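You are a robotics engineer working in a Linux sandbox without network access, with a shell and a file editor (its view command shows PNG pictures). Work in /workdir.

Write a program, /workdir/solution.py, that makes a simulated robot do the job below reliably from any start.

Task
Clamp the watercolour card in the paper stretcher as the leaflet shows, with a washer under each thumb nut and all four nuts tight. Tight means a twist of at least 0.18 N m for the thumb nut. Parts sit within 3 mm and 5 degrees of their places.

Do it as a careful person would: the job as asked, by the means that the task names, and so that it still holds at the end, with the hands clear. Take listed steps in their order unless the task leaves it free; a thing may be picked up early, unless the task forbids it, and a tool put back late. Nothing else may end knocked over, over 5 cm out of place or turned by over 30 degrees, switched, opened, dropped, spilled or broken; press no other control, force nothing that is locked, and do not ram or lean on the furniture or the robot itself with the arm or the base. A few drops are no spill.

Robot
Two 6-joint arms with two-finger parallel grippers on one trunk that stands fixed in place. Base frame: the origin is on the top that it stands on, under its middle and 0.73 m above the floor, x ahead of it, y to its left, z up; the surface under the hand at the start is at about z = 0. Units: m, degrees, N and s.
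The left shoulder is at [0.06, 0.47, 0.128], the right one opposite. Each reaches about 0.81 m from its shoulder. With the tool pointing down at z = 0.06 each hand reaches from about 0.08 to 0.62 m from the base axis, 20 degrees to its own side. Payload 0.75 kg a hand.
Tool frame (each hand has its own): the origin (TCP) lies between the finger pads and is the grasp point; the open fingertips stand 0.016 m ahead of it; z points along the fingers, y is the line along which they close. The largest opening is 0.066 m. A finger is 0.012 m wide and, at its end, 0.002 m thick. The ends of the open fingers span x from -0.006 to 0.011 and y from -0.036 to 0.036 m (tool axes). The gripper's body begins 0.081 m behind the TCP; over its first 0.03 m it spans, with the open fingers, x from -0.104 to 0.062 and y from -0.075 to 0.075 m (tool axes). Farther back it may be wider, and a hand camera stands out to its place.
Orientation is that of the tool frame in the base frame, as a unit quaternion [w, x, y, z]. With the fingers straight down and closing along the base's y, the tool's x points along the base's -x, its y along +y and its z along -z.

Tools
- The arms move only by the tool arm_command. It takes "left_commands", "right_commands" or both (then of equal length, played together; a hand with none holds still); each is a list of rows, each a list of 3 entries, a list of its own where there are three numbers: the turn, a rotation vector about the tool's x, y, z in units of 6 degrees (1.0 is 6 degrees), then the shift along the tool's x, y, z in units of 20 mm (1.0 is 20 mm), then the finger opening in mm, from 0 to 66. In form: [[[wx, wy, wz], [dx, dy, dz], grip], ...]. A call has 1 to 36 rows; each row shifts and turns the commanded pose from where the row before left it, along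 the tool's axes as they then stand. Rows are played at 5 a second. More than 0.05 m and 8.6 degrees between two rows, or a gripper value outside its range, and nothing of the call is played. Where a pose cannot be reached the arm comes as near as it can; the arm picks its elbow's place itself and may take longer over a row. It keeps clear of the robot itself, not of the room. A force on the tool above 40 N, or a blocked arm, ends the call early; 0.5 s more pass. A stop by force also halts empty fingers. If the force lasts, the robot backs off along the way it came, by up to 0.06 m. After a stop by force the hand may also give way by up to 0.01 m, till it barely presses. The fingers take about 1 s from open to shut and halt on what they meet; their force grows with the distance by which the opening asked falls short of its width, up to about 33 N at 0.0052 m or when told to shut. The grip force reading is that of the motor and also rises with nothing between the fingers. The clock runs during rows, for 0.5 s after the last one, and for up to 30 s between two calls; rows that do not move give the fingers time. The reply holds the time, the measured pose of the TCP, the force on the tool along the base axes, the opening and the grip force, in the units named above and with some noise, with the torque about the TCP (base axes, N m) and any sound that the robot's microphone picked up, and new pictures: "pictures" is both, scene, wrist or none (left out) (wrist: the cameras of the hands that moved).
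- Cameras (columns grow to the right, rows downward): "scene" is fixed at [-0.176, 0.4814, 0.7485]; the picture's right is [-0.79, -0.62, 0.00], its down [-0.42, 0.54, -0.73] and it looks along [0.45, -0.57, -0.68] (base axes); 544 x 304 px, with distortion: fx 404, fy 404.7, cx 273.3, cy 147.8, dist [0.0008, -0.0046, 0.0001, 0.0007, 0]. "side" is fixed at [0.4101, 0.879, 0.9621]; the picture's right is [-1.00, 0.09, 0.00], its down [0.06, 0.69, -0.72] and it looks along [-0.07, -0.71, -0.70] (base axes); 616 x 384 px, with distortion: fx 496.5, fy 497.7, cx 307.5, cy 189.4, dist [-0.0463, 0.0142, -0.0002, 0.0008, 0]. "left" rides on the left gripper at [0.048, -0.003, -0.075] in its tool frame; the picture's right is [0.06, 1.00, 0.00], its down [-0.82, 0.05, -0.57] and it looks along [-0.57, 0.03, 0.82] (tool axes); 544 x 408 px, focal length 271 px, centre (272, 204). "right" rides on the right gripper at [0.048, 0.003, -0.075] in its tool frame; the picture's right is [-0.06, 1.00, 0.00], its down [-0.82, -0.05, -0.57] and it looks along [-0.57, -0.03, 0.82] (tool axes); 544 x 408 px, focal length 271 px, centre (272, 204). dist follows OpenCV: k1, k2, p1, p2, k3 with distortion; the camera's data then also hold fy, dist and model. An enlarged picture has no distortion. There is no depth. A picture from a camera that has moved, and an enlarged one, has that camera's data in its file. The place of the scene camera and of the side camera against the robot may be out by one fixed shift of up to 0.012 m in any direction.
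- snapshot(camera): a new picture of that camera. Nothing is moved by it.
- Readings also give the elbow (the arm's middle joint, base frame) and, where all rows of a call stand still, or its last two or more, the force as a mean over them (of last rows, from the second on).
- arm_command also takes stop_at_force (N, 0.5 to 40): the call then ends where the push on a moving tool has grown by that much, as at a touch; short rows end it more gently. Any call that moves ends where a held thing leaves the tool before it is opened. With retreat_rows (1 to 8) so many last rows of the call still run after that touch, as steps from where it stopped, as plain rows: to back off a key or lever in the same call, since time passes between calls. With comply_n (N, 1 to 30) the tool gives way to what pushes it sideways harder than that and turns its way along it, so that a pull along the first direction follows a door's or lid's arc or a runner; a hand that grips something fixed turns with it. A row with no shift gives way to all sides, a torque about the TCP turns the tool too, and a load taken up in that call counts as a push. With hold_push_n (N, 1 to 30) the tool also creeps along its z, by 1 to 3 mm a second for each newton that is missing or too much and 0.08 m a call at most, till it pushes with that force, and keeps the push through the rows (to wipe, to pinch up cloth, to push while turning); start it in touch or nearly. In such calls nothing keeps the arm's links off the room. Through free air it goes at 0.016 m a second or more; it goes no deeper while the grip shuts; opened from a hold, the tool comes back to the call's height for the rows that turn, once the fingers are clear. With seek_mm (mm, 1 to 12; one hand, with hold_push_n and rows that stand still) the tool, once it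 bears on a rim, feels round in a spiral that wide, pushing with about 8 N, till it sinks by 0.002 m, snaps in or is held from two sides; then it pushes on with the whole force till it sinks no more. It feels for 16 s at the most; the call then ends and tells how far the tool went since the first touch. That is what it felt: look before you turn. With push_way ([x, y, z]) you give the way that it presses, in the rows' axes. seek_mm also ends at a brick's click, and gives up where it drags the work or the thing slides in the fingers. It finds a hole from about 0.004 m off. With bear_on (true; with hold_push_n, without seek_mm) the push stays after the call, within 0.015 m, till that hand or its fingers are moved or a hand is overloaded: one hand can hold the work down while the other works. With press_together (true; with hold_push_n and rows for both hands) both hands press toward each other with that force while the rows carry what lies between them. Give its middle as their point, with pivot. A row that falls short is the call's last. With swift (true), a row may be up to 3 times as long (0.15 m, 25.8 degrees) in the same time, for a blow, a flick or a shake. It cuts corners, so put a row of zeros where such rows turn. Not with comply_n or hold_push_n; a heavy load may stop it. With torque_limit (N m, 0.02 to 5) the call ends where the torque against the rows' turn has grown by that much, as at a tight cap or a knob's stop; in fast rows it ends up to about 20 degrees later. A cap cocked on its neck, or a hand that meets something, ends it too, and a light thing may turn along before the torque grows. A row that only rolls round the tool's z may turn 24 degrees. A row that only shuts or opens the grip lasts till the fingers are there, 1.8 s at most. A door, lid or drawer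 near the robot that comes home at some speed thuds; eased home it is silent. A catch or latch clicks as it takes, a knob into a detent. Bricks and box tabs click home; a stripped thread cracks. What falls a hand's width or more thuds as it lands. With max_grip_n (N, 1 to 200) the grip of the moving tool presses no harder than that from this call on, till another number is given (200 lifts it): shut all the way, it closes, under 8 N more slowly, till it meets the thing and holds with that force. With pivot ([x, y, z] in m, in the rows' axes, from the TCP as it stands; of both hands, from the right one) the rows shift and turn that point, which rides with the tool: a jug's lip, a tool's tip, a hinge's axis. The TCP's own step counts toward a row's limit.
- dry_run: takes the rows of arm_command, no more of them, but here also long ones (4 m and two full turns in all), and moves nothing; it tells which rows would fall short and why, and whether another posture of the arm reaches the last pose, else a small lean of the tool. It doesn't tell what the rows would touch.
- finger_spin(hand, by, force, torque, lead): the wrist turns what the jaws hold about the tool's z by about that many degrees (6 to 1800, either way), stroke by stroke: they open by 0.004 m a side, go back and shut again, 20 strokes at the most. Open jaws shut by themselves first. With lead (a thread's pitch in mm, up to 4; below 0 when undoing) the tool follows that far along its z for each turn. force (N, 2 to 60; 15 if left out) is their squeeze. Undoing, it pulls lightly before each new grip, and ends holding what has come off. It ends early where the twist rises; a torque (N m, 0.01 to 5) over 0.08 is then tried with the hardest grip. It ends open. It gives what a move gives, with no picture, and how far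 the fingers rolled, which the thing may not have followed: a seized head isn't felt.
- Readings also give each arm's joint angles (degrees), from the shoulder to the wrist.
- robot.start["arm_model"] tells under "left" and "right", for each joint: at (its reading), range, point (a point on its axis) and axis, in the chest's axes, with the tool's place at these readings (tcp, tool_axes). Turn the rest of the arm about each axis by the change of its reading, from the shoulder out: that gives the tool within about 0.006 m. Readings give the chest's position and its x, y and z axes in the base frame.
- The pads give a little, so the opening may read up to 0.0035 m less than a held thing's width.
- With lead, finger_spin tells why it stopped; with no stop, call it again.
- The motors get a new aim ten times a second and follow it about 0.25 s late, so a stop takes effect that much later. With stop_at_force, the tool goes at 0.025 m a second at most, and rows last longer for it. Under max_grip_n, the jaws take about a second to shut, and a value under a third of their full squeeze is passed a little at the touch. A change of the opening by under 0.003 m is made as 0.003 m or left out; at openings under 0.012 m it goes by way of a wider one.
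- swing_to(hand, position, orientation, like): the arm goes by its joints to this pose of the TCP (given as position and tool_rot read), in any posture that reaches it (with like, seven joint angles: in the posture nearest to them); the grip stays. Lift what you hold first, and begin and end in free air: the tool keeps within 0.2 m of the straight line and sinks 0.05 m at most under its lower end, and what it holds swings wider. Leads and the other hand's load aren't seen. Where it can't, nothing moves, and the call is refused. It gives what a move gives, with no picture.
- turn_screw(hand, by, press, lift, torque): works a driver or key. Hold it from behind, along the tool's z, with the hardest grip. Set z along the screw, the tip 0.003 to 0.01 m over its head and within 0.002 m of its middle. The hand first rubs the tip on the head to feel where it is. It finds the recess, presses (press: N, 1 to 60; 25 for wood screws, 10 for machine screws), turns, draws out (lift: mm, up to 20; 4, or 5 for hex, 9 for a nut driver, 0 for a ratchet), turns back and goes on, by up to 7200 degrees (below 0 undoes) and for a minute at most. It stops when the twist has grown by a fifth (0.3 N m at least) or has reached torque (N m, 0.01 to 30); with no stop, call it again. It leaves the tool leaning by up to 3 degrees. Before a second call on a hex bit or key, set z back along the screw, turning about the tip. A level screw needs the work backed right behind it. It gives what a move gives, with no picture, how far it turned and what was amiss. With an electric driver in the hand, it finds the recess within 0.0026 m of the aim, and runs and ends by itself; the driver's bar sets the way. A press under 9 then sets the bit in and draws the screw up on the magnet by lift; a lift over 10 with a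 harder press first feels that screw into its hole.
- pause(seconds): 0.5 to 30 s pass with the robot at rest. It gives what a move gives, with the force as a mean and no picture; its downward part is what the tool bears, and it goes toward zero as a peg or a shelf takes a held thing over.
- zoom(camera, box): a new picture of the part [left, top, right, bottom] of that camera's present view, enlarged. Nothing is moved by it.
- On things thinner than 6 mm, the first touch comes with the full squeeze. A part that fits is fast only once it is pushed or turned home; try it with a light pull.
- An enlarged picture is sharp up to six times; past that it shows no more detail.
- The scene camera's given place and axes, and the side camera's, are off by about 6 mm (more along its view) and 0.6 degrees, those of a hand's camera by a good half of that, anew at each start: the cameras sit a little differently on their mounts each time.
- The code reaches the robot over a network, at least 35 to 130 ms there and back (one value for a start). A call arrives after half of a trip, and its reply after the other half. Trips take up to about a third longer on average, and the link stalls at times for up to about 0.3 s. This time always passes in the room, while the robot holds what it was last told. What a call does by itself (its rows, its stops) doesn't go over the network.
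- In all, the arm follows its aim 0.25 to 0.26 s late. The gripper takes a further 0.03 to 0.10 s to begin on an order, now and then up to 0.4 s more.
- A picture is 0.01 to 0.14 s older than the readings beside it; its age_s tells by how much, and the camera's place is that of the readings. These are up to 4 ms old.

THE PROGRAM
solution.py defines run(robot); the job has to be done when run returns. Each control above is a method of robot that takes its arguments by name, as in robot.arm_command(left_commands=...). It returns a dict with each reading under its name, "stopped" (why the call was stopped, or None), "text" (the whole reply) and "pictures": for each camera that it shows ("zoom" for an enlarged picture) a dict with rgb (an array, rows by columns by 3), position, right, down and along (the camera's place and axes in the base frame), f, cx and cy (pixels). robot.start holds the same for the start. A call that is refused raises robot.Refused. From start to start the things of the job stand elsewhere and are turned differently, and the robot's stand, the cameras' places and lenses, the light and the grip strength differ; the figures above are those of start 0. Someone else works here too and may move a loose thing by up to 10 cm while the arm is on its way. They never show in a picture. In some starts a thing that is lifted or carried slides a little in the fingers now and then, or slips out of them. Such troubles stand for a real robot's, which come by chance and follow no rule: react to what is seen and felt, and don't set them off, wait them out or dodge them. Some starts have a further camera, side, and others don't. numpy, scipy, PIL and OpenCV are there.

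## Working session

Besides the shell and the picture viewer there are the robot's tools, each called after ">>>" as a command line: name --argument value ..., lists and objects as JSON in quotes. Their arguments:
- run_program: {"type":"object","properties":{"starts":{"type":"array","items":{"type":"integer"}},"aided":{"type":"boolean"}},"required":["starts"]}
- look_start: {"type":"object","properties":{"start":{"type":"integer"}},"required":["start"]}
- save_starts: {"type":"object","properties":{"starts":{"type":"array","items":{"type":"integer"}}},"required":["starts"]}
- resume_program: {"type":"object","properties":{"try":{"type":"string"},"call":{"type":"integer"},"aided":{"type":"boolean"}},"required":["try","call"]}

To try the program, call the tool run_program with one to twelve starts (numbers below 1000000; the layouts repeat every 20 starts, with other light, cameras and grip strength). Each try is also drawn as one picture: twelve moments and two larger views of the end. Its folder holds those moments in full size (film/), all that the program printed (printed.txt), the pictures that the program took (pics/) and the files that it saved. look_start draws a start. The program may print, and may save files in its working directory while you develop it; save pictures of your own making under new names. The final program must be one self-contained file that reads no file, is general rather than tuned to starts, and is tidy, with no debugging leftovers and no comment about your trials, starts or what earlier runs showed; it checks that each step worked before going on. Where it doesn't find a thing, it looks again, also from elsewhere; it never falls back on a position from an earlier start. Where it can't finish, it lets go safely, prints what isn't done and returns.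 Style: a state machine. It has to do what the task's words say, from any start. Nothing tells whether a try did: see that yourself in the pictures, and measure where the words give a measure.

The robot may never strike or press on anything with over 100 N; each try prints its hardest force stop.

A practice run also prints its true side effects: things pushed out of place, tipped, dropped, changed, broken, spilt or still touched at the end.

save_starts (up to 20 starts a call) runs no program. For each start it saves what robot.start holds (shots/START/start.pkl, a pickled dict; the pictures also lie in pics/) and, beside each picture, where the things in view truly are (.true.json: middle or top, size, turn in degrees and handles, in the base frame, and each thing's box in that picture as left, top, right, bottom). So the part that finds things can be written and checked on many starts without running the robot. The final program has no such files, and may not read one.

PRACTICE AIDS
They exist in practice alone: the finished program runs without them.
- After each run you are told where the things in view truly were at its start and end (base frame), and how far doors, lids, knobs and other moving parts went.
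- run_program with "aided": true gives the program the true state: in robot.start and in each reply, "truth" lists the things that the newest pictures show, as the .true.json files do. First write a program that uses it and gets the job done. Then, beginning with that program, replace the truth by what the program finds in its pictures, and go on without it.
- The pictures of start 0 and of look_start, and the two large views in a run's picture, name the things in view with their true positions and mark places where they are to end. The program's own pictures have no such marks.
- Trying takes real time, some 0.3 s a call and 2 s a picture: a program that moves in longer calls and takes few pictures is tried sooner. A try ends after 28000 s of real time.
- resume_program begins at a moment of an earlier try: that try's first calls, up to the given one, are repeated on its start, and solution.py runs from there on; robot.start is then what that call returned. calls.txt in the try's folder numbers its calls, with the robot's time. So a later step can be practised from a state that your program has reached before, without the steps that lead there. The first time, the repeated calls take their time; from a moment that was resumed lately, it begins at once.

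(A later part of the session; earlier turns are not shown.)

```bash
cd /workdir && cat dev/src/80_hands.py dev/src/82_card.py
```

```text
# ---------------------------------------------------------------- taking and placing

class StudSearch:
    """A cloud of the ways in which the aim at the studs may be off; each dab that fails thins it out."""

    def __init__(self, mouths):
        self.steps = np.random.default_rng(0).normal(size=(400, 6)) * (0, 0, np.radians(0.3), 0.0009, 0.0009, 0)
        self.steps[0] = 0
        self.spots = (self.steps[:, None, 3:] + np.cross(self.steps[:, None, :3], mouths))[..., :2]
        self.weights = np.ones(len(self.steps))
        self.tried = False

    def chances(self, offsets):
        return 0.04 + 0.86 * ramp(np.linalg.norm(self.spots - offsets[:, :2], axis=2), 0.0013, 0.0004)

    def learn(self, track, entered):
        """Takes in where the mouths were during a dab, and which of them went on."""
        chances = np.max([self.chances(offsets) for offsets in track], 0)
        self.weights *= np.where(entered, chances, 1 - chances).prod(1)
        self.tried = True

    def aim(self):
        return self.steps[np.argmax([self.weights @ self.chances(spot).prod(1) for spot in self.spots]) * self.tried]


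class Handler:
    """The moves of a hand with a bar, a washer or a nut."""

    TIPS = np.array([TIP * UP])
    DABS = 15
    DABS_PER_LOOK = 5

    def __init__(self, cell, lookout, planner):
        self.cell, self.lookout, self.planner = cell, lookout, planner

    def take(self, part, move):
        """Takes a part from where it lies, or from the other hand."""
        cell, arm, grip = self.cell, move.arm, move.grip
        giver = cell.holder(part)

        def grasp(back=0.0):
            tool = part.place @ move.twin @ inverse(grip.place)
            return shifted(tool, back * way_out(tool))

        arm.opening = grip.width + FINGER_ROOM
        cell.travel(arm, arm.reach(grasp(HOVER)), look=True, rest=2)
        self.lookout.confirm(arm, part)
        arm.glide(grasp(0.012), look=True)
        arm.settle(grasp(0.012), self.TIPS, 0.0015, 0.003)
        self.lookout.confirm(arm, part)
        arm.glide(grasp(), free=False, look=True)
        arm.settle(grasp(), self.TIPS, 0.002, 0.0012, tries=4)
        say('   at grasp', mm(difference(arm.tool, grasp())), arm.force)
        self.lookout.confirm(arm, part)
        held = inverse(arm.tool) @ part.place @ move.twin
        arm.set_fingers(0.0)
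        say('   shut gap %.1f' % (1000 * arm.gap))
        if not -0.004 < arm.gap - grip.width < 0.003:
            raise Trouble(f"the fingers missed the {part.kind.name}")
        if giver:
            self.release(giver)
        arm.part, arm.grip, arm.width = part, pose(held[:3, 3] * (1, 0, 1), grip.place[:3, :3]), grip.width
        over_base = cell.on_base(part) and not giver
        arm.rise((HOVER + 0.015 * over_base) * way_out(arm.tool), look=True, rest=2)
        self.lookout.check_grip(arm)
        say(true(arm, 'lifted'))

    def bring(self, arm, goal, rise):
        """Takes the held part to some height over a place. Returns the twin that suits the arm there."""
        kind = arm.part.kind
        _, twin = self.planner.hold(arm, kind, goal, Grip(arm.grip, arm.width), self.cell.fixed[:1], rise=rise)
        if twin is None:
            raise Trouble(f"the {kind.name} cannot be put there as it is held")
        self.cell.travel(arm, arm.reach(shifted(goal @ twin, rise * UP) @ inverse(arm.grip)), look=True, rest=2)
        return twin

    def lower(self, arm, place, keep=False):
        """Moves the held part to a place. Returns where its mouths are then."""
        arm.glide(place @ inverse(arm.grip), stride=0.005, free=False, look=True)
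        self.lookout.check_grip(arm, keep)
        say('   lower', mm(difference(arm.part.place, place)), arm.force, true(arm, place=arm.part.place))
        return apply(arm.part.place, arm.part.kind.mouths)

    def take_aim(self, arm, spot):
        """Hovers over a spot of the base and looks. Returns where this hand's camera will see the part at that spot."""
        cell, part = self.cell, arm.part
        self.lower(arm, shifted(cell.base @ spot, 0.012 * UP), keep=True)
        if part.kind.radius or not self.lookout.measure(arm):
            self.lookout.track_base([arm.view()], arm)
            return cell.base @ spot
        measured = part.place
        self.lookout.check_grip(arm)
        return moved(cell.base @ spot, difference(part.place, measured) * (0, 0, 1, 1, 1, 0))

    def find_studs(self, arm, spot):
        """Dabs the held part down from the spot where its mouths are level with the studs' tips, till it goes on."""
        kind = arm.part.kind
        search = StudSearch(kind.mouths @ (self.cell.base @ spot)[:3, :3].T)
        for attempt in range(self.DABS):
            if attempt % self.DABS_PER_LOOK == 0:
                goal = self.take_aim(arm, spot)
                search.weights **= 0.5
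            aim, tips = moved(goal, search.aim()), apply(goal, kind.mouths)
            say('   dab', attempt, mm(search.aim()))
            self.lower(arm, shifted(aim, 0.006 * UP), keep=True)
            over = shifted(aim, 0.003 * UP) @ inverse(arm.grip)
            arm.glide(over, stride=0.005, look=True)
            arm.settle(over, apply(arm.grip, kind.mouths), 0.0005, 0.0012)
            say('   over', mm(difference(arm.tool, over)), arm.force)
            track = [apply(arm.tool @ arm.grip, kind.mouths) - tips]
            for depth, least in ((0.0035, 0.001), (0.0065, 0.0035)):
                track.append(self.lower(arm, shifted(aim, -depth * UP)) - tips)
                if track[-1][:, 2].max() > -least:
                    search.learn(track, track[-1][:, 2] < -least - 0.001)
                    break
            else:
                return aim
        raise Trouble(f"the {kind.name} does not go onto its stud")

    def thread_on(self, arm, seat):
        """Lowers the held part over its studs, as far as it slides. Long bars are left outward, to make room."""
        cell, kind = self.cell, arm.part.kind
        home = kind.seats[seat]
        rise = STUD_HEIGHT - apply(home, kind.mouths)[0, 2]
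        twin = self.bring(arm, cell.base @ home, rise + 0.012)
        self.lookout.check_grip(arm)
        goal = shifted(self.find_studs(arm, shifted(home @ twin, rise * UP)), (kind.drop - rise) * UP)
        outward = unit((goal[:3, 3] - cell.base[:3, 3]) * (1, 1, 0))
        with suppress(Trouble):
            if kind is SHORT_BAR:
                self.ease_in(arm, goal, outward)
            else:
                self.lower(arm, goal)
            if kind is LONG_BAR:
                self.lower(arm, shifted(goal, 0.0025 * outward + 0.001 * UP))
        if arm.part:
            self.release(arm)

    def ease_in(self, arm, goal, outward):
        """Lowers a short bar past the long bars' steps. Where it catches, it is levelled and leant another way."""
        floor = apply(goal, SHORT_BAR.mouths)[0, 2]
        for along, out in ((0, 0.0015), (0.002, 0.002), (-0.002, 0.002), (0, 0.0035), (0.0035, 0.003), (-0.0035, 0.003)):
            aim = shifted(goal, along * goal[:3, 0] + out * outward)
            for _ in range(2):
                self.lower(arm, shifted(aim, (BAR_THICK / 2 + 0.003) * UP), keep=True)
            if self.lower(arm, aim)[:, 2].max() < floor + 0.004:
                return

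    def drag(self, part, goals):
        """Presses the open fingertips on a part and drags it to one of the goals."""
        move = self.planner.dragging(part, goals)
        if move is None:
            raise Trouble(f"neither hand can get at the {part.kind.name}")
        arm, above = move.arm, part.place @ move.twin @ inverse(move.grip.place)
        arm.opening = move.grip.width + FINGER_ROOM
        tips = np.array([(0, side * arm.opening / 2, TIP) for side in (-1, 1)])
        self.cell.travel(arm, arm.reach(shifted(above, HOVER * UP)))
        arm.glide(above, look=True)
        arm.settle(above, tips, 0.002)
        arm.glide(shifted(above, -0.009 * UP), stride=0.004, free=False, look=True)
        end = moved(arm.tool, np.r_[0, 0, difference(move.goal, part.place)[2:5], -0.004])
        say('   touch', mm(difference(arm.tool, above)), arm.force)
        arm.glide(end, stride=0.003, free=False, look=True)
        arm.settle(end, tips, 0.0008, 0.01, tries=4)
        say('   dragged', mm(difference(arm.tool, end)), arm.force)
        part.place = move.goal
        arm.rise(HOVER * UP, rest=0)

    def put_down(self, arm, goal):
        twin = self.bring(arm, goal, HOVER)
        with suppress(Trouble):
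            self.lookout.check_grip(arm)
        for rise in (0.008, 0.0):
            tool = shifted(goal @ twin, rise * UP) @ inverse(arm.grip)
            arm.glide(tool, free=rise > 0, look=True)
            arm.settle(tool, self.TIPS, 0.003, 0.002, tries=2)
        say(true(arm, 'put down'))
        self.release(arm)

    def lay_aside(self, arm):
        """Lays the held part on a free spot, on the face that is turned away from the hand."""
        if arm.tool[2, 3] < 0.1:
            arm.rise(HOVER * UP, rest=0)
        back = -arm.grip[2, :3]
        face = np.sign(back) * (np.abs(back) == np.abs(back).max())
        stances = [about(UP, yaw) @ swing(face, UP) for yaw in range(0, 360, 90)]
        goals = self.planner.rests(arm.part, stances, [(0, arm, Grip(arm.grip, arm.width))])
        if not goals:
            raise Trouble(f"there is no room to lay the {arm.part.kind.name} down")
        self.put_down(arm, goals[0][1])

    def let_down(self, arm):
        """Lowers the held part where it is till it touches, and lets go of it."""
        height = apply(arm.tool @ arm.grip, arm.part.kind.cloud)[:, 2].min()
        with suppress(Trouble):
            arm.glide(shifted(arm.tool, -height * UP), free=False, stop_at_force=8)
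        if arm.part:
            self.release(arm)

    def release(self, arm):
        arm.part.place, arm.part = arm.tool @ arm.grip, None
        arm.set_fingers(arm.width + FINGER_ROOM)
        arm.rise(HOVER * way_out(arm.tool), rest=0)

    def withdraw(self, arm):
        """Lifts an empty hand out of the things, once its fingers are free of them."""
        if arm.tool[2, 3] < 0.11:
            if arm.opening == 0 and arm.gap > 0.002:
                arm.set_fingers(arm.gap + FINGER_ROOM)
            arm.rise(HOVER * way_out(arm.tool), rest=0)


# ---------------------------------------------------------------- the card

class CardGrip:
    """A pinch on one of the card's short edges, and the hand's poses on the way into it and out of it.

    The hand is too bulky to lie level, so the lower finger first scoops the edge up till the card
    slopes as the hand does. The card is laid down the other way round: far edge first.
    """

    OPENING = 0.03
    BITE = 0.016
    STEEP = 46
    SLOPE = 18

    def __init__(self, end, offset, skew, side):
        self.edge = pose(axes=about(UP, end)) @ pose((offset, -CARD_HALF[1], -CARD_THICK / 2))
        self.axes = about(UP, skew) @ np.array([-side * AHEAD, side * UP, LEFT]).T
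        self.side = side
        self.place = inverse(self.tool(np.eye(4), 0, (0, self.BITE, 0), CARD_THICK))
        self.cost = 200 * abs(offset) + 0.1 * abs(skew)

    def tool(self, card, pitch, tip, opening=OPENING):
        """The hand pitched down against the card, with its lower fingertip at a point counted from the edge."""
        return (card @ self.edge @ pose(tip, about(AHEAD, -pitch) @ self.axes)
                @ pose((-TIP_MIDDLE, self.side * opening / 2, -TIP)))

    def tilted(self, card, slope, span):
        """The card with the held edge raised about a line that far from it."""
        hinge = card @ self.edge @ pose(span * LEFT)
        return hinge @ pose(axes=about(AHEAD, -slope)) @ inverse(hinge) @ card

    def bearing(self, card, slope, span, pitch):
        """The hand pitched so far from level, with the tilted card's edge on its lower pad."""
        return self.tool(self.tilted(card, slope, span), pitch - slope, about(AHEAD, slope - pitch) @ (self.BITE * LEFT))

    def way_in(self, card):
        return [self.tool(card, self.STEEP, (0, inward, height))
                for inward, height in ((-0.007, 0.03), (-0.007, -0.012), (0.011, -0.012))]

    def scoop(self, card):
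        return [self.bearing(card, slope, 0.165, pitch)
                for slope, pitch in ((0, self.STEEP), (8, 36), (self.SLOPE - 1, self.SLOPE))]

    def way_out(self, card):
        span = 2 * CARD_HALF[1]
        return [self.bearing(card, self.SLOPE, span, self.SLOPE), self.bearing(card, 10, span, 38),
                self.tool(card, 58, (0, 0.005, 0.004)), self.tool(card, 58, (0, -0.012, 0.004)),
                self.tool(card, 58, (0, -0.014, 0.04))]


class CardHandler:
    """Takes the card off its rails and lays it on the base."""

    CREEP = 0.002

    def __init__(self, cell, lookout):
        self.cell, self.lookout = cell, lookout

    def strain(self, arm, tools, solids):
        """How awkward some poses of the open hand are; inf if it cannot take them all."""
        strain = arm.strain(np.array(tools)).max()
        points, pads = hand_cloud(CardGrip.OPENING)
        room = min(clearance(solids, apply(tool, points), pads) for tool in tools) if strain < np.inf else 0
        return strain + 12 * ramp(room, 0.005, 0) if room > 0 else np.inf

    def plan(self, card):
        cell, best = self.cell, None
        solids = cell.solids(card)
        for arm, *shape in product(cell.arms, (0, 180), np.arange(-0.05, 0.051, 0.01), range(-40, 41, 10), (1, -1)):
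            grip = CardGrip(*shape)
            cost = grip.cost + self.strain(arm, grip.way_in(card.place) + grip.scoop(card.place), solids)
            for twin in CARD.twins if cost < np.inf else ():
                goal = cell.base @ CARD.seats[0] @ twin
                total = cost + self.strain(arm, grip.way_out(goal), solids) + cell.whim()
                if total < (best.cost if best else np.inf):
                    best = Move(total, arm, grip, np.eye(4), goal, 0)
        return best

    def take(self, card, move):
        cell, arm, grip = self.cell, move.arm, move.grip
        arm.opening = grip.OPENING
        cell.travel(arm, arm.reach(grip.way_in(card.place)[0]), look=True, rest=2)
        self.lookout.confirm(arm, card)
        above, before, under = grip.way_in(card.place)
        tips = np.array([TIP * UP])
        arm.settle(above, tips, 0.002)
        arm.glide(before, look=True)
        arm.settle(before, tips, 0.002, 0.0015, tries=3)
        say('   before', mm(difference(arm.tool, before)), arm.force)
        self.lookout.confirm(arm, card)
        arm.glide(under, stride=0.006, look=True)
        say('   under', mm(difference(arm.tool, under)), arm.force)
        arm.glide(*grip.scoop(card.place), stride=0.008, look=True)
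        say('   scooped', mm(difference(arm.tool, grip.scoop(card.place)[-1])), arm.force)
        arm.set_fingers(0.0, look=True)
        say('   shut gap %.1f' % (1000 * arm.gap))
        if arm.gap > 0.005:
            raise Trouble("the fingers missed the card")
        arm.part, arm.grip, arm.width = card, grip.place, CARD_THICK
        arm.glide(shifted(arm.tool, 0.06 * UP), look=True)

    def lay(self, move, measure=True):
        cell, arm, grip = self.cell, move.arm, move.grip
        sloping = grip.tilted(move.goal, grip.SLOPE, 2 * CARD_HALF[1])
        sloping = shifted(sloping, -self.CREEP * (move.goal @ grip.edge)[:3, 1])
        cell.travel(arm, arm.reach(shifted(sloping, 0.05 * UP) @ inverse(arm.grip)), look=True)
        if measure and not self.lookout.measure(arm):
            raise Trouble("the card is not where it should be in the fingers")
        card, over = arm.part, shifted(sloping, 0.008 * UP) @ inverse(arm.grip)
        arm.glide(shifted(over, 0.03 * UP), look=True)
        arm.settle(shifted(over, 0.03 * UP), apply(arm.grip, CARD.cloud), 0.0015, 0.004)
        arm.glide(over, look=True)
        arm.settle(over, apply(arm.grip, CARD.cloud), 0.001, 0.003)
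        say('   over', mm(difference(arm.tool, over)), arm.force)
        arm.glide(shifted(over, -0.006 * UP), stride=0.004, free=False, look=True)
        say('   down', mm(difference(arm.tool, shifted(over, -0.006 * UP))), arm.force)
        slid = inverse(move.goal) @ sloping @ inverse(arm.grip) @ grip.place @ inverse(sloping) @ move.goal
        slid = slid[:3, 3] - self.CREEP * grip.edge[:3, 1]
        arm.part, card.place = None, move.goal
        arm.set_fingers(grip.OPENING, look=True)
        for tool in grip.way_out(move.goal @ pose(slid * (1, 1, 0))):
            arm.glide(tool, stride=0.008, free=False, look=True)
            say('   out', mm(difference(arm.tool, tool)), arm.force)
```

```bash
cd /workdir && cat dev/src/85_nuts.py dev/src/90_job.py dev/xjob.py dev/x12.py dev/build.py dev/off.py dev/ed.py
```

```text
# ---------------------------------------------------------------- turning the nuts

class Tightener:
    """Turns a nut down its stud with the last joint, stroke by stroke, and measures the twist at the end.

    That joint's axis passes close to one edge of the pads, where they squeeze a nut out. So the
    hand is centred by sight for each stroke. For the last pull the nut is taken in mid-pad, and
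    by the flats on which the last stroke had it.
    """

    LEAN_COST = 2.6
    OPENING = 0.037
    DEPTH = 0.0115
    CLEAR = 0.016
    GRABS = 5
    STROKE = 290
    STROKES = 18
    SQUEEZE = 18
    SNUG = 0.12
    AIM = 0.28
    ENOUGH = 0.235

    def __init__(self, cell, lookout):
        self.cell, self.lookout = cell, lookout

    def around(self, nut, axes, offset=0.0):
        """The tool's pose with these axes that has the nut between the fingers."""
        return pose(nut.place[:3, 3], axes) @ pose((-offset, 0, -self.DEPTH))

    def stance(self, nut):
        """The arm that stands best over a nut, and its tool's pose there; far out it has to lean."""
        options = []
        for arm, lean in product(self.cell.arms, range(16)):
            tool = self.around(nut, leaning(heading(nut.place[:3, 3] - arm.chain.shoulder), -lean))
            options.append((arm.strain(np.array([tool, tool @ pose(-HOVER * UP)])).max() + self.LEAN_COST * lean, arm, tool))
        cost, arm, tool = cheapest(options)
        say('   stance', arm.name, 'cost %.0f lean %.0f' % (cost, angle_between(tool[:3, 2], -UP)))
        if cost == np.inf:
            raise Trouble("neither hand can turn a thumb nut")
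        return arm, tool

    def grab(self, arm, nut, axis, offset, squeeze):
        """Brings the open hand down round the nut and shuts it; again, if the arm has settled elsewhere."""
        for _ in range(self.GRABS):
            self.lookout.follow_nut(arm, nut)
            tool = self.around(nut, swing(arm.tool[:3, 2], axis) @ arm.tool[:3, :3], offset)
            arm.settle(tool, np.array([self.DEPTH * UP]), 0.0011, 0.0025)
            say('      centred', 1000 * apply(inverse(arm.tool), nut.place[:3, 3]), arm.force, arm.robot.n)
            arm.relax(rest=0)
            arm.set_fingers(0.0, squeeze)
            miss = apply(inverse(arm.tool), nut.place[:3, 3]) - (offset, 0, self.DEPTH)
            say('      shut', 1000 * miss, 'gap %.1f' % (1000 * arm.gap))
            if abs(arm.gap - 2 * NUT_RADIUS) < 0.004 and (np.abs(miss) < (0.0025, 0.004, 0.004)).all():
                return
            arm.set_fingers(self.OPENING, look=True)
        raise Trouble("the fingers missed a thumb nut")

    def wind_back(self, arm, degrees):
        """Turns the open hand back above the nut. Returns the joint's own friction."""
        if arm.roll(-degrees, 23.9, rest=2, look=True):
            raise Trouble("the fingers caught on something")
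        return abs(arm.torque[2])

    def pull(self, arm, friction):
        """Turns on in short steps till the twist is reached, or the pads slip. Returns the twist."""
        start, twists = arm.tool[:3, 3], [0.0]
        for step in range(20):
            stopped = arm.roll(4, 4, rest=3)
            twists.append(arm.torque[2] - friction)
            twist, slip = sorted(twists)[-2], np.linalg.norm(arm.tool[:3, 3] - start)
            if stopped or twist > self.AIM or slip > 0.0035 or (step > 10 and twist < self.SNUG):
                break
        say('   pull', np.array(twists), 'friction %.2f' % friction, 1000 * (arm.tool[:3, 3] - start), 'gap %.1f' % (1000 * arm.gap), true(arm, part=Part(NUT, None), place=arm.tool))
        return twist

    def tighten(self, nut):
        arm, tool = self.stance(nut)
        arm.opening, axis = self.OPENING, tool[:3, 2]
        self.cell.travel(arm, arm.reach(tool @ pose(-HOVER * UP)), rest=0)
        frictions, snug = [], False
        for _ in range(self.STROKES):
            roll = np.degrees(arm.joints[5])
            if snug:
                self.wind_back(arm, 45 * round((roll + 10) / 45))
                self.grab(arm, nut, axis, TIP_MIDDLE, FULL_SQUEEZE)
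                twist = self.pull(arm, np.median(frictions))
                nut.tight, snug = twist > self.ENOUGH, twist > self.SNUG
            else:
                frictions.append(self.wind_back(arm, roll + self.STROKE / 2))
                self.grab(arm, nut, axis, 0.0013, self.SQUEEZE)
                snug = bool(arm.roll(self.STROKE, 12, torque_limit=self.SNUG))
                say('   stroke', (arm.reply['stopped'] or '')[:60], 'gap %.1f' % (1000 * arm.gap), arm.force, '%.2f %.2f' % (arm.torque[2], frictions[-1]), true(arm, part=nut, place=arm.tool))
            nut.turned = True
            arm.set_fingers(self.OPENING)
            arm.rise(-(HOVER if nut.tight else self.CLEAR) * axis, rest=0)
            if nut.tight:
                return
        raise Trouble("a thumb nut does not get tight")


# ---------------------------------------------------------------- the job

class Job:
    """The state machine. Each state is a method that returns the next one; trouble leads to recover."""

    STEPS = 400
    SETBACKS = 30
    SETBACKS_PER_PART = 8
    SURVEYS = 6

    def __init__(self, robot):
        self.robot = robot
        self.cell = Cell(robot)
        self.lookout = Lookout(self.cell)
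        self.planner = Planner(self.cell)
        self.hands = Handler(self.cell, self.lookout, self.planner)
        self.cards = CardHandler(self.cell, self.lookout)
        self.tightener = Tightener(self.cell, self.lookout)
        self.views, self.calibrated = [], []
        self.part = self.move = self.trouble = self.failed = None
        self.setbacks = self.surveys = 0

    def run(self, state):
        for _ in range(self.STEPS):
            say(enter(self, state))
            try:
                state = state()
            except (Trouble, self.robot.Refused) as trouble:
                say('TROUBLE', trouble)
                self.trouble, self.failed, self.setbacks = trouble, state, self.setbacks + 1
                state = self.recover if self.setbacks < self.SETBACKS else None
            if state is None:
                break
        self.finish()

    def locate(self):
        """Finds the stretcher's base; after a failure, the hands look from elsewhere as well."""
        cell, pictures = self.cell, self.robot.start["pictures"]
        views = [View(pictures[name], white_gains(pictures[name]["rgb"])) for name in ("scene", "side") if name in pictures]
        for arm in cell.arms:
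            if self.setbacks:
                spot = np.r_[cell.chance.uniform((0.25, -0.15), (0.45, 0.1)), 0]
                joints = cell.viewpoint(arm, spot[None], 0.4)
                cell.travel(arm, arm.joints if joints is None else joints, look=True)
            views.append(arm.view())
        base = find_base(views)
        if base is None:
            raise Trouble("the stretcher's base was not found")
        cell.room = surroundings(base, [arm.chain.shoulder for arm in cell.arms])
        cell.place_base(base)
        return self.calibrate

    def calibrate(self):
        for arm in self.cell.arms:
            if arm not in self.calibrated:
                self.views += [arm.view(shot) for shot in self.cell.calibrate(arm)]
                say('   calibrated', arm.name, np.array([arm.calibration.miss(s) for s in arm.sightings]))
                self.calibrated.append(arm)
        return self.survey

    def survey(self):
        self.surveys += 1
        self.lookout.survey(self.views)
        self.views = []
        return self.choose

    def choose(self):
        """Picks the next part in the leaflet's order; one that is already on the base comes first."""
        cell = self.cell
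        for kind in KINDS:
            if self.lookout.missing(kind):
                self.trouble = f"a {kind.name} was not found"
                return self.survey if self.surveys < self.SURVEYS else None
            waiting = [part for part in cell.parts if part.kind is kind and not part.done]
            if waiting:
                self.part = min(waiting, key=lambda part: (not cell.on_base(part), part.setbacks, abs(part.place[1, 3])))
                cell.restless = 8 * max(0, self.part.setbacks - 1)
                if self.part.setbacks > self.SETBACKS_PER_PART:
                    return None
                return self.inspect if self.part.seat is None else self.verify
        return None

    def nearer_arm(self):
        return self.cell.left if self.part.place[1, 3] > 0 else self.cell.right

    def inspect(self):
        self.lookout.inspect(self.nearer_arm(), self.part)
        self.part.seat = self.cell.seat_under(self.part)
        return self.plan if self.part.seat is None else self.verify

    def plan(self):
        self.move = (self.cards if self.part.kind is CARD else self.planner).plan(self.part)
        if self.move is None:
            if self.cell.holder(self.part):
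                raise Trouble(f"the other hand cannot take the {self.part.kind.name} over")
            return self.shove
        say('   move', self.move.arm.name, 'cost %.0f' % self.move.cost, 'seat', self.move.seat, 'pitch %.0f' % angle_between(self.move.grip.place[:3, 2], -UP), self.move.grip.place[:3, 3] * 1000, self.move.goal[:3, 3] * 1000)
        return self.take

    def shove(self):
        self.part.setbacks += 1
        self.hands.drag(self.part, self.planner.clearings(self.part))
        return self.choose

    def take(self):
        (self.cards if self.part.kind is CARD else self.hands).take(self.part, self.move)
        return self.seat if self.move.seat is not None else self.hold_out if self.move.aloft else self.put_down

    def hold_out(self):
        arm = self.move.arm
        self.cell.travel(arm, arm.reach(self.move.goal @ inverse(arm.grip)), look=True, rest=2)
        arm.relax(look=True)
        self.lookout.check_grip(arm)
        return self.plan

    def put_down(self):
        self.hands.put_down(self.move.arm, self.move.goal)
        self.part.setbacks += 0.5
        return self.inspect

    def seat(self):
        if self.part.kind is CARD:
            self.cards.lay(self.move)
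        else:
            self.hands.thread_on(self.move.arm, self.move.seat)
        self.part.seat = self.move.seat
        return self.verify

    def verify(self):
        """Looks whether the part is home. A nut that is on its thread keeps its seat in any case."""
        part, loose = self.part, self.part.kind is NUT and not self.part.tight
        miss = self.lookout.seat_miss(self.nearer_arm(), part)
        if miss is not None and part.kind is CARD:
            if np.abs(miss[:, :2]).max() > 0.0024 or np.linalg.norm(miss.mean(0)) > 0.002:
                return self.nudge
        elif miss is None or miss[:, 2].max() > SEATED + loose * THREAD_LENGTH:
            part.seat, part.tight = part.seat if part.turned else None, False
            raise Trouble(f"the {part.kind.name} is not " + ("at its place" if miss is None else "all the way down"))
        part.done = not loose
        return self.tighten if loose else self.choose

    def nudge(self):
        self.part.setbacks += 1
        self.hands.drag(self.part, [(0, self.cell.seat_place(self.part, 0), 0)])
        return self.choose

    def tighten(self):
        self.tightener.tighten(self.part)
        return self.verify

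    def recover(self):
        """Frees the hands, then goes on from the last sound state."""
        if self.part:
            self.part.setbacks += 1
        for arm in self.cell.arms:
            self.free(arm)
        if len(self.calibrated) == len(self.cell.arms):
            return self.relocate if self.failed in (self.seat, self.verify, self.nudge, self.tighten) else self.choose
        self.cell.restless = 8 * self.setbacks
        return None if self.setbacks > self.SURVEYS else self.calibrate if self.calibrated else self.locate

    def relocate(self):
        self.lookout.refind_base(self.nearer_arm())
        return self.choose

    def free(self, arm):
        """Lays down what a hand still holds, and lifts the hand."""
        if not arm.anchored:
            arm.anchor()
        if arm.part and arm.gap < arm.width - 0.004:
            arm.lose()
        if not arm.part:
            return self.hands.withdraw(arm)
        try:
            self.cards.lay(self.move, measure=False) if arm.part.kind is CARD else self.hands.lay_aside(arm)
        except Trouble:
            self.hands.let_down(arm) if arm.part else self.hands.withdraw(arm)

    def finish(self):
        """Takes the hands clear, and tells what is left undone."""
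        for step, arm in product((self.free, self.cell.park), self.cell.arms):
            with suppress(Trouble, self.robot.Refused):
                step(arm)
        undone = {kind.name: len(kind.seats) - sum(part.done for part in self.cell.parts if part.kind is kind) for kind in KINDS}
        if any(undone.values()):
            print("Not done:", ", ".join(f"{count} x {name}" for name, count in undone.items() if count), f"({self.trouble})")
        else:
            print("The card is clamped, and all four thumb nuts are tight.")


def run(robot):
    job = Job(robot)
    job.run(job.locate)
import sys; sys.path.insert(0,'/workdir/dev')
from dbg import *
import truth,os,glob,traceback
NAME={'card':'watercolour card','long bar':'long clamp bar','short bar':'short clamp bar','washer':'washer','thumb nut':'thumb nut'}
G={}
def dump(job):
    cell=job.cell;n=cell.robot.n
    d=dict(base=cell.base,base0=G['base0'],fixed=cell.fixed,room=cell.room,start=G['start'],n=n,surveys=job.surveys,
      parts=[(p.kind.name,{k:v for k,v in vars(p).items() if k!='kind'}) for p in cell.parts],
      arms={a.name:dict(errors=a.calibration.errors,cov=a.calibration.covariance,part=cell.parts.index(a.part) if a.part else None,
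         **{k:getattr(a,k) for k in('opening','command','anchored','bias','way','sightings','grip','width','joints')}) for a in cell.arms})
    d['start']=os.path.abspath('log.pkl') if G['path'] is None else G['path']
    pickle.dump(d,open(f'ck_{n:03d}_{cell.robot.t:.1f}.pkl','wb'))
def restore(robot):
    K=truth.start_number();path=sorted(glob.glob(f'/workdir/runs/*_start{K}/ck_*_{robot.start["time_s"]:.1f}.pkl'))[-1];say('resumed',path)
    d=pickle.load(open(path,'rb'));now=robot.start;G['path']=d['start'];G['base0']=d['base0']
    robot.start=G['start']=pickle.load(open(d['start'],'rb'))[2];job=Job(robot);cell=job.cell;robot.n=d['n'];job.calibrated=list(cell.arms)
    cell.base=d['base'];cell.fixed=d['fixed'];cell.room=d.get('room',d['fixed']);job.surveys=d['surveys']
    for n,v in d['parts']:
        p=Part([k for k in KINDS if k.name==n][0],v['place']);vars(p).update(v);cell.parts.append(p)
    for a in cell.arms:
        s=dict(d['arms'][a.name]);a.calibration.errors=s.pop('errors');a.calibration.covariance=s.pop('cov');i=s.pop('part')
        a.note(now);vars(a).update(s);a.part=None if i is None else cell.parts[i]
    return job
def true(arm,tag='',part=None,place=None):
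    part=part or arm.part;place=arm.tool@arm.grip if place is None else place
    W=G['base0']@inverse(pose([0.36,truth.yb(truth.start_number()),BASE_TOP]))
    T=[t for t in arm.reply.get('truth') or [] if t['name']==NAME[part.kind.name]]
    if not T: return f'   {tag} #{arm.robot.n}'
    q=apply(inverse(W),place[:3,3]);t=min(T,key=lambda t:np.linalg.norm(q-t['centre']))
    yaw='' if part.kind.radius else 'dyaw %.1f'%wrap(heading(W[:3,:3].T@place[:3,0])-t['yaw'],90)
    return f"   {tag} TRUE err {(1000*(q-t['centre'])).round(1)} {yaw} tilt {angle_between(place[:3,2],UP):.0f}/{t['tilt']} {t['centre']} #{arm.robot.n}"
def enter(job,state):
    watchdog()
    if job.cell.base is not None and 'base0' not in G: G['base0']=job.cell.base
    if state==job.choose or state==job.tighten: dump(job)
    p=job.part
    return f"[{job.robot.n} t={job.robot.t:.0f} r={time.time()-G['t0']:.0f} c={time.process_time():.0f}] {state.__name__.upper()} "+(f"{p.kind.name} {(p.place[:3,3]*1000).round()}" if p and state.__name__ in('inspect',) else '')
def run(robot):
    robot=Log(robot);G['t0']=time.time();G['path']=None;G['start']=robot.start
    try:
        if robot.start['time_s']>0: job=restore(robot);job.run(job.choose)
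        else: job=Job(robot);job.run(job.locate)
        say('END',[(p.kind.name,p.done) for p in job.cell.parts if not p.done],job.setbacks)
    except Exception: say(traceback.format_exc());raise
LIMIT[0]=3600
if truth.start_number() in (21,25,24): Tightener.LEAN_COST=3.3
"""build.py [extra.py ...] [--lib|--final]: dev/src/*.py (+ extras) -> dev/S.py and solution.py"""
import glob,sys
src=''.join(open(f).read() for f in sorted(glob.glob('/workdir/dev/src/*.py')))
src=src.rstrip('\n')+'\n'
open('/workdir/dev/S.py','w').write(src+'\ndef say(*a): pass\ndef true(*a,**k): return ""\ndef mm(d): return np.r_[np.degrees(d[:3]),1000*d[3:]]\n')
if '--final' in sys.argv:
    out=''.join(l for l in src.splitlines(True) if not l.strip().startswith('say('))
    compile(out,'solution.py','exec');open('/workdir/solution.py','w').write(out)
elif '--lib' not in sys.argv:
    open('/workdir/solution.py','w').write(src+''.join('\n\n'+open(f).read() for f in sys.argv[1:]))
"""offline helpers: rebuild shots from a run folder"""
import sys,pickle,time,glob; sys.path.insert(0,'/workdir/dev')
from S import *; import S; from rd import load,folder; from viz import *; from mont import mont; from dbg import mm,wrap; import truth
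np.set_printoptions(precision=2,suppress=True,linewidth=220)
class Fake:
    def __init__(s,start): s.start=start
def with_rgb(run,i,o):
    d=folder(run)
    for c,p in (o.get('pictures') or {}).items():
        if 'png' in p: p['rgb']=cv2.imdecode(p['png'],1)
        if 'rgb' not in p: p['rgb']=cv2.imread(f'{d}/pics/{i:03d}_{c}.png')[...,::-1].copy()
    return o
def shot_of(arm,run,L,i):
    arm.note(with_rgb(run,i,L[i][2]));return arm.shot()
def cell_from(d):
    cell=Cell(Fake(d['start']));cell.base=d['base'];cell.fixed=surroundings(cell.base,[a.chain.shoulder for a in cell.arms])
    for a in cell.arms:a.calibration.errors=d['cal'][a.name]
    return cell
def save(ims,cols,w=None): mont(ims,cols,'/workdir/dev/m.png',w)
def cell_ck(run,tag='survey'):
    d=pickle.load(open(folder(run)+f'/ck_{tag}.pkl','rb'));cell=Cell(Fake(d['start']));cell.base=d['base'];cell.fixed=surroundings(cell.base,[a.chain.shoulder for a in cell.arms])
    for a in cell.arms:a.calibration.errors=d['arms'][a.name]['errors'];a.calibration.covariance=d['arms'][a.name]['cov'];a.sightings=d['arms'][a.name]['sightings']
    for n,v in d['parts']:
        p=Part([k for k in KINDS if k.name==n][0],v['place']);vars(p).update(v);cell.parts.append(p)
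    return cell
def view_at(cell,run,L,i):
    o=L[i][2];c=[c for c in (o.get('pictures') or {}) if c in('left','right')]
    if not c: return None,None
    a=getattr(cell,c[0]);return a,a.view(shot_of(a,run,L,i))
def ortho(view,base,z,x0,x1,y0,y1,res):
    xs=np.arange(x1,x0,-res);ys=np.arange(y1,y0,-res)
    P=apply(base,np.stack([*np.meshgrid(xs,ys,indexing='ij'),np.full((len(xs),len(ys)),z-BASE_TOP)],-1))
    px=view.project(P);im=np.ascontiguousarray(np.clip(view.sample(view.image,px),0,255)[...,::-1].astype(np.uint8))*view.shows(px)[...,None].astype(np.uint8)
    for v in np.arange(np.ceil(x0/.05)*.05,x1,.05): cv2.line(im,(0,int((x1-v)/res)),(8,int((x1-v)/res)),(0,0,255),1);cv2.putText(im,'%.0f'%(v*1000),(10,int((x1-v)/res)+4),0,.35,(0,0,255),1)
    for v in np.arange(np.ceil(y0/.05)*.05,y1,.05): cv2.line(im,(int((y1-v)/res),0),(int((y1-v)/res),8),(0,0,255),1);cv2.putText(im,'%.0f'%(v*1000),(int((y1-v)/res)-10,20),0,.35,(0,0,255),1)
    return im
def job_at(run,n):
    """cell from the checkpoint of a job run at call n; L indexed by absolute call number"""
    d=pickle.load(open(sorted(glob.glob(folder(run)+f'/ck_{n:03d}_*.pkl'))[0],'rb'))
    cell=Cell(Fake(pickle.load(open(d['start'],'rb'))[2]));cell.base=d['base'];cell.fixed=d['fixed'];cell.room=d.get('room',d['fixed'])
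    for a in cell.arms:
        s=dict(d['arms'][a.name]);a.calibration.errors=s.pop('errors');a.calibration.covariance=s.pop('cov');s.pop('part');vars(a).update(s)
    for k,v in d['parts']:
        p=Part([x for x in KINDS if x.name==k][0],v['place']);vars(p).update(v);cell.parts.append(p)
    return cell
def sub(path, old, new):
    path='/workdir/dev/src/'+path if not path.startswith('/') else path
    s=open(path).read()
    assert s.count(old)==1,(path,old,s.count(old))
    open(path,'w').write(s.replace(old,new))
def cut(path, start, end, new):
    """replace from start marker up to (not including) end marker (None = end of file)"""
    path='/workdir/dev/src/'+path if not path.startswith('/') else path
    s=open(path).read()
    assert s.count(start)==1,(path,start,s.count(start))
    i=s.index(start);j=len(s) if end is None else s.index(end,i+1)
    open(path,'w').write(s[:i]+new+s[j:])
```

```bash
cd /workdir && ls runs/026_start31 | head -40; grep -n -E "^\[|TROUBLE|candidate|inspect" runs/026_start31/out.txt | cut -c1-170 | tail -120
```

```text
calls.txt
ck_038_166.2.pkl
ck_081_267.5.pkl
ck_093_290.4.pkl
ck_095_297.6.pkl
ck_138_407.8.pkl
ck_176_479.6.pkl
ck_210_544.4.pkl
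ck_278_665.6.pkl
ck_306_729.6.pkl
ck_314_760.5.pkl
ck_333_850.1.pkl
ck_357_964.2.pkl
ck_382_1084.9.pkl
ck_406_1201.2.pkl
ck_430_1318.2.pkl
film
film.png
log.pkl
out.txt
pics
printed.txt
solution.py
69:[97 t=303 r=211 c=38] PLAN 
71:[97 t=303 r=213 c=40] TAKE 
79:[104 t=317 r=221 c=40] HOLD_OUT 
81:[106 t=324 r=225 c=40] PLAN 
83:[106 t=324 r=225 c=41] TAKE 
91:[114 t=340 r=235 c=41] SEAT 
110:[134 t=387 r=266 c=43] VERIFY 
113:[138 t=408 r=273 c=44] CHOOSE 
114:[138 t=408 r=273 c=44] INSPECT long bar [ 366. -369.   19.]
115:   inspect long bar [ 365.39 -367.9    20.14] tilt 1 0.96 [0.97 0.95]
116:[140 t=415 r=276 c=44] PLAN 
118:[140 t=415 r=276 c=44] TAKE 
126:[145 t=425 r=282 c=45] SEAT 
151:[174 t=470 r=313 c=47] VERIFY 
154:[176 t=480 r=316 c=47] CHOOSE 
155:[176 t=480 r=316 c=47] INSPECT short bar [ 366. -428.   20.]
156:   inspect short bar [ 365.55 -428.24   20.36] tilt 1 0.98 [0.98 0.98]
157:[178 t=488 r=320 c=48] PLAN 
159:[178 t=488 r=320 c=48] TAKE 
167:[183 t=498 r=324 c=48] SEAT 
194:[208 t=536 r=350 c=51] VERIFY 
197:[210 t=544 r=353 c=51] CHOOSE 
198:[210 t=544 r=353 c=51] INSPECT short bar [ 390. -560.   13.]
199:   inspect short bar [ 390.58 -559.22   14.17] tilt 31 0.94 [0.97 0.95]
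200:[212 t=555 r=358 c=52] PLAN 
202:[212 t=555 r=359 c=53] TAKE 
210:[221 t=578 r=370 c=54] SEAT 
275:[276 t=658 r=436 c=59] VERIFY 
278:[278 t=666 r=440 c=60] CHOOSE 
279:[278 t=666 r=440 c=60] INSPECT washer [306.  71.  22.]
280:   inspect washer [304.99  71.76  23.49] tilt 2 0.65 [0.87 0.63]
281:   inspect washer [304.76  72.21  22.89] tilt 2 0.79 [0.87 0.85]
282:[283 t=690 r=451 c=62] PLAN 
284:[283 t=690 r=451 c=62] TAKE 
292:[288 t=699 r=457 c=62] SEAT 
307:[303 t=719 r=472 c=64] VERIFY 
310:[306 t=730 r=476 c=64] CHOOSE 
311:[306 t=730 r=476 c=64] INSPECT washer [304. 129.  20.]
312:   inspect washer [304.19 128.57  22.75] tilt 8 0.66 [0.83 0.63]
313:   inspect washer [304.73 129.13  22.66] tilt 3 0.61 [0.4  0.88]
314:   inspect washer [304.92 128.47  21.9 ] tilt 9 0.62 [0.84 0.45]
315:TROUBLE a washer is not where it was seen
316:[313 t=758 r=491 c=68] RECOVER 
317:[314 t=760 r=491 c=68] CHOOSE 
318:[314 t=760 r=491 c=68] SURVEY 
319:   candidate washer 0.80 0.74 [303.4  129.88  20.42]
320:   candidate washer 0.57 0.39 [ 395.01 -245.91   10.96]
321:   candidate washer 0.57 0.35 [ 337.32 -247.85   14.94]
322:   candidate washer 0.55 0.38 [ 450.76 -245.64   10.36]
323:   candidate washer 0.43 0.21 [558.48  75.48  23.58]
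324:   candidate washer 0.43 0.00 [283.    10.44  25.77]
325:   candidate washer 0.39 0.27 [451.67 196.66  25.04]
326:   candidate washer 0.39 0.21 [390.7  194.89  30.77]
327:   candidate washer 0.35 0.23 [428.4   91.5   26.85]
328:   candidate washer 0.62 0.44 [ 339.35 -247.01   13.38]
329:   candidate washer 0.57 0.37 [ 276.06 -246.03    9.76]
330:   candidate washer 0.57 0.41 [ 465.86 -150.36   16.91]
331:   candidate washer 0.56 0.39 [ 393.63 -246.58   12.5 ]
332:   candidate washer 0.39 0.27 [451.67 196.66  25.04]
333:   candidate washer 0.39 0.21 [390.7  194.89  30.77]
334:   candidate washer 0.36 0.17 [429.94  92.58  36.46]
335:[333 t=850 r=536 c=81] CHOOSE 
336:[333 t=850 r=536 c=81] SURVEY 
337:   candidate washer 0.61 0.41 [ 340.88 -246.89   13.04]
338:   candidate washer 0.59 0.44 [ 395.2  -245.86    8.96]
339:   candidate washer 0.51 0.30 [335.86  11.92  13.43]
340:   candidate washer 0.30 0.19 [439.26  91.73  33.57]
341:   candidate washer 0.61 0.41 [ 340.88 -246.89   13.04]
342:   candidate washer 0.59 0.42 [ 394.99 -245.91    9.02]
343:   candidate washer 0.44 0.29 [390.8  197.02  36.41]
344:   candidate washer 0.43 0.30 [433.54  94.48  21.56]
345:   candidate washer 0.34 0.26 [456.7  192.19  37.34]
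346:   candidate washer 0.33 0.16 [391.66  93.83  26.39]
347:[357 t=964 r=582 c=90] CHOOSE 
348:[357 t=964 r=582 c=90] SURVEY 
349:   candidate washer 0.92 0.90 [304.35 128.98  16.44]
350:   candidate washer 0.61 0.38 [ 340.7  -246.78   11.79]
351:   candidate washer 0.60 0.40 [ 277.58 -245.58    7.04]
352:   candidate washer 0.47 0.33 [ 393.97 -254.64   24.2 ]
353:   candidate washer 0.35 0.27 [455.18  91.97  33.33]
354:   candidate washer 0.35 0.20 [449.54 193.32  33.09]
355:   candidate washer 0.33 0.20 [382.16 192.18  34.86]
356:   candidate washer 0.61 0.38 [ 340.7  -246.78   11.79]
357:   candidate washer 0.49 0.32 [436.78  94.26  22.35]
358:   candidate washer 0.47 0.33 [ 394.01 -254.62   24.16]
359:   candidate washer 0.46 0.31 [390.56 196.08  39.64]
360:   candidate washer 0.37 0.23 [414.42  92.69  29.18]
361:   candidate washer 0.36 0.22 [456.85 193.58  33.98]
362:   candidate washer 0.34 0.20 [389.66  94.2   34.87]
363:[382 t=1085 r=632 c=102] CHOOSE 
364:[382 t=1085 r=632 c=102] SURVEY 
365:   candidate washer 0.58 0.39 [ 337.03 -245.87    9.1 ]
366:   candidate washer 0.57 0.40 [ 394.99 -244.81    6.94]
367:   candidate washer 0.52 0.34 [ 281.84 -246.76   10.88]
368:   candidate washer 0.44 0.31 [385.51 192.85  34.46]
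369:   candidate washer 0.43 0.35 [376.4  111.64  25.99]
370:   candidate washer 0.33 0.23 [445.9   93.65  34.06]
371:   candidate washer 0.32 0.20 [447.55 193.34  32.39]
372:   candidate washer 0.58 0.39 [ 337.03 -245.87    9.1 ]
373:   candidate washer 0.57 0.40 [ 394.99 -244.81    6.94]
374:   candidate washer 0.47 0.32 [444.77  93.86  21.58]
375:   candidate washer 0.46 0.28 [429.79  94.2   26.88]
376:   candidate washer 0.43 0.35 [390.07 196.42  24.78]
377:   candidate washer 0.34 0.22 [397.3   92.43   8.26]
378:   candidate washer 0.34 0.24 [457.54 194.65  32.23]
379:[406 t=1201 r=677 c=115] CHOOSE 
380:[406 t=1201 r=677 c=115] SURVEY 
381:   candidate washer 0.59 0.38 [ 342.73 -246.45    8.51]
382:   candidate washer 0.56 0.42 [ 287.31 -247.5    -1.45]
383:   candidate washer 0.52 0.34 [ 397.41 -244.47    2.64]
384:   candidate washer 0.51 0.35 [337.92  11.96  14.39]
385:   candidate washer 0.35 0.23 [454.74  92.22  33.61]
386:   candidate washer 0.34 0.21 [445.64 192.94  34.31]
387:   candidate washer 0.59 0.40 [ 340.68 -246.45    8.24]
388:   candidate washer 0.50 0.27 [ 393.06 -247.84   19.63]
389:   candidate washer 0.44 0.29 [433.08  94.16  19.15]
390:   candidate washer 0.42 0.27 [390.87 198.48  31.27]
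391:   candidate washer 0.39 0.24 [393.32  94.42  34.14]
392:   candidate washer 0.36 0.26 [456.62 194.39  33.26]
393:[430 t=1318 r=726 c=127] CHOOSE 
```

```bash
cd /workdir && cat dev/dbg.py dev/rd.py dev/t_pics.py dev/truth.py; grep -n -E "TROUBLE" runs/026_*/out.txt | cut -c1-200
```

```text
"""dev helpers used inside experiments"""
import pickle,sys,time,numpy as np,cv2
np.set_printoptions(precision=2,suppress=True,linewidth=220)
T0=time.time();LIMIT=[2700]
def watchdog():
    if time.time()-T0>LIMIT[0]: say('WATCHDOG');raise RuntimeError('watchdog')
class Log:
    """logs calls without the rgb arrays (they are in pics/)"""
    def __init__(s,robot,name='log.pkl'):
        s.r=robot;s.start=robot.start;s.Refused=robot.Refused;s.n=0;s.t=robot.start['time_s']
        s.f=open(name,'wb');pickle.dump(('start',{},dict(robot.start)),s.f);s.f.flush()
    def __getattr__(s,name):
        fn=getattr(s.r,name)
        def call(**k):
            watchdog();out=fn(**k);s.n+=1;s.t=out.get('time_s',s.t)
            o=dict(out)
            if o.get('pictures'): o['pictures']={c:{**{a:b for a,b in p.items() if a!='rgb'},'png':cv2.imencode('.png',np.asarray(p['rgb']),[cv2.IMWRITE_PNG_COMPRESSION,1])[1]} for c,p in o['pictures'].items()}
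            pickle.dump((name,k,o),s.f);s.f.flush()
            return out
        return call
_f=None
def say(*a):
    global _f
    if _f is None:_f=open('out.txt','w')
    print(*a,file=_f,flush=True)
def mm(d): return np.r_[np.degrees(d[:3]),1000*d[3:]]
def extra(o): return [l for l in o['text'].split('\n') if not l.startswith(('left_','right_','chest','time_s')) and 'joints allow' not in l]
def wrap(degrees, period=360): return (degrees + period / 2) % period - period / 2
import pickle,os,glob
def folder(run):
    p=f'/workdir/runs/{run}'
    return p if os.path.isdir(p) else sorted(glob.glob(p+'*'))[0]
def load(run):
    out=[]
    with open(folder(run)+'/log.pkl','rb') as f:
        while True:
            try: out.append(pickle.load(f))
            except (EOFError,pickle.UnpicklingError): break
    return out
def extra(o):
    return [l for l in o['text'].split('\n') if not (l.startswith(('left_','right_','chest','time_s')))]
"""t_pics.py run n0 [crop] calls..."""
from off import *
run=sys.argv[1];L=load(run);n0=int(sys.argv[2]);ims=[];a=sys.argv[3:];crop=a[0]=='crop';a=a[crop:]
for i in map(int,a):
    o=with_rgb(run,i-n0,L[i-n0][2])
    for c,p in (o.get('pictures') or {}).items():
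        im=np.ascontiguousarray(p['rgb'][...,::-1])
        if crop: im=cv2.resize(im[50:250,152:392],None,fx=2,fy=2,interpolation=cv2.INTER_CUBIC)
        label(im,f'{i} {c}');ims.append(im)
    print(i,L[i-n0][0],o['stopped'],'gap',o.get('left_finger_gap'),o.get('right_finger_gap'))
save(ims,min(len(ims),3 if len(ims)<10 else 4),400 if len(ims)<10 else 320)
import json,glob,os,re
def layout(i):
    out={}
    for f in glob.glob(f'/workdir/shots/{i%20}/pics/*.true.json'):
        for t in json.load(open(f))['things']: out[(t['name'],tuple(t['centre']))]=t
    return list(out.values())
def yb(i): return round([t for t in layout(i) if t['name']=='watercolour card'][0]['centre'][1]-0.28,4)
def start_number(): return int(re.search(r'start(\d+)',os.getcwd()).group(1))
runs/026_start21/out.txt:101:TROUBLE the right arm was stopped: stopped in row 5 (right hand): the held thing left the tool; the commanded pose is now the measured one
runs/026_start21/out.txt:114:TROUBLE the fingers missed the long bar
runs/026_start21/out.txt:173:TROUBLE the right arm was stopped on its way
runs/026_start21/out.txt:498:TROUBLE the thumb nut has been moved
runs/026_start24/out.txt:399:TROUBLE the washer is not where it should be in the fingers
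runs/026_start29/out.txt:145:TROUBLE the right arm was stopped on its way
runs/026_start29/out.txt:390:TROUBLE the washer has been moved
runs/026_start29/out.txt:744:TROUBLE a thumb nut is not where it was seen
runs/026_start29/out.txt:782:TROUBLE the thumb nut has been moved
runs/026_start31/out.txt:315:TROUBLE a washer is not where it was seen
runs/026_start32/out.txt:4:TROUBLE the right hand's camera cannot make out the stretcher's base
runs/026_start32/out.txt:7:TROUBLE the right hand's camera cannot make out the stretcher's base
runs/026_start32/out.txt:49:TROUBLE the left arm cannot reach that far
runs/026_start32/out.txt:58:TROUBLE a card is not where it was seen
runs/026_start32/out.txt:73:TROUBLE the right arm was stopped on its way
runs/026_start32/out.txt:116:TROUBLE the card is not at its place
runs/026_start32/out.txt:123:TROUBLE a card is not where it was seen
runs/026_start36/out.txt:108:TROUBLE the long bar has been moved
```

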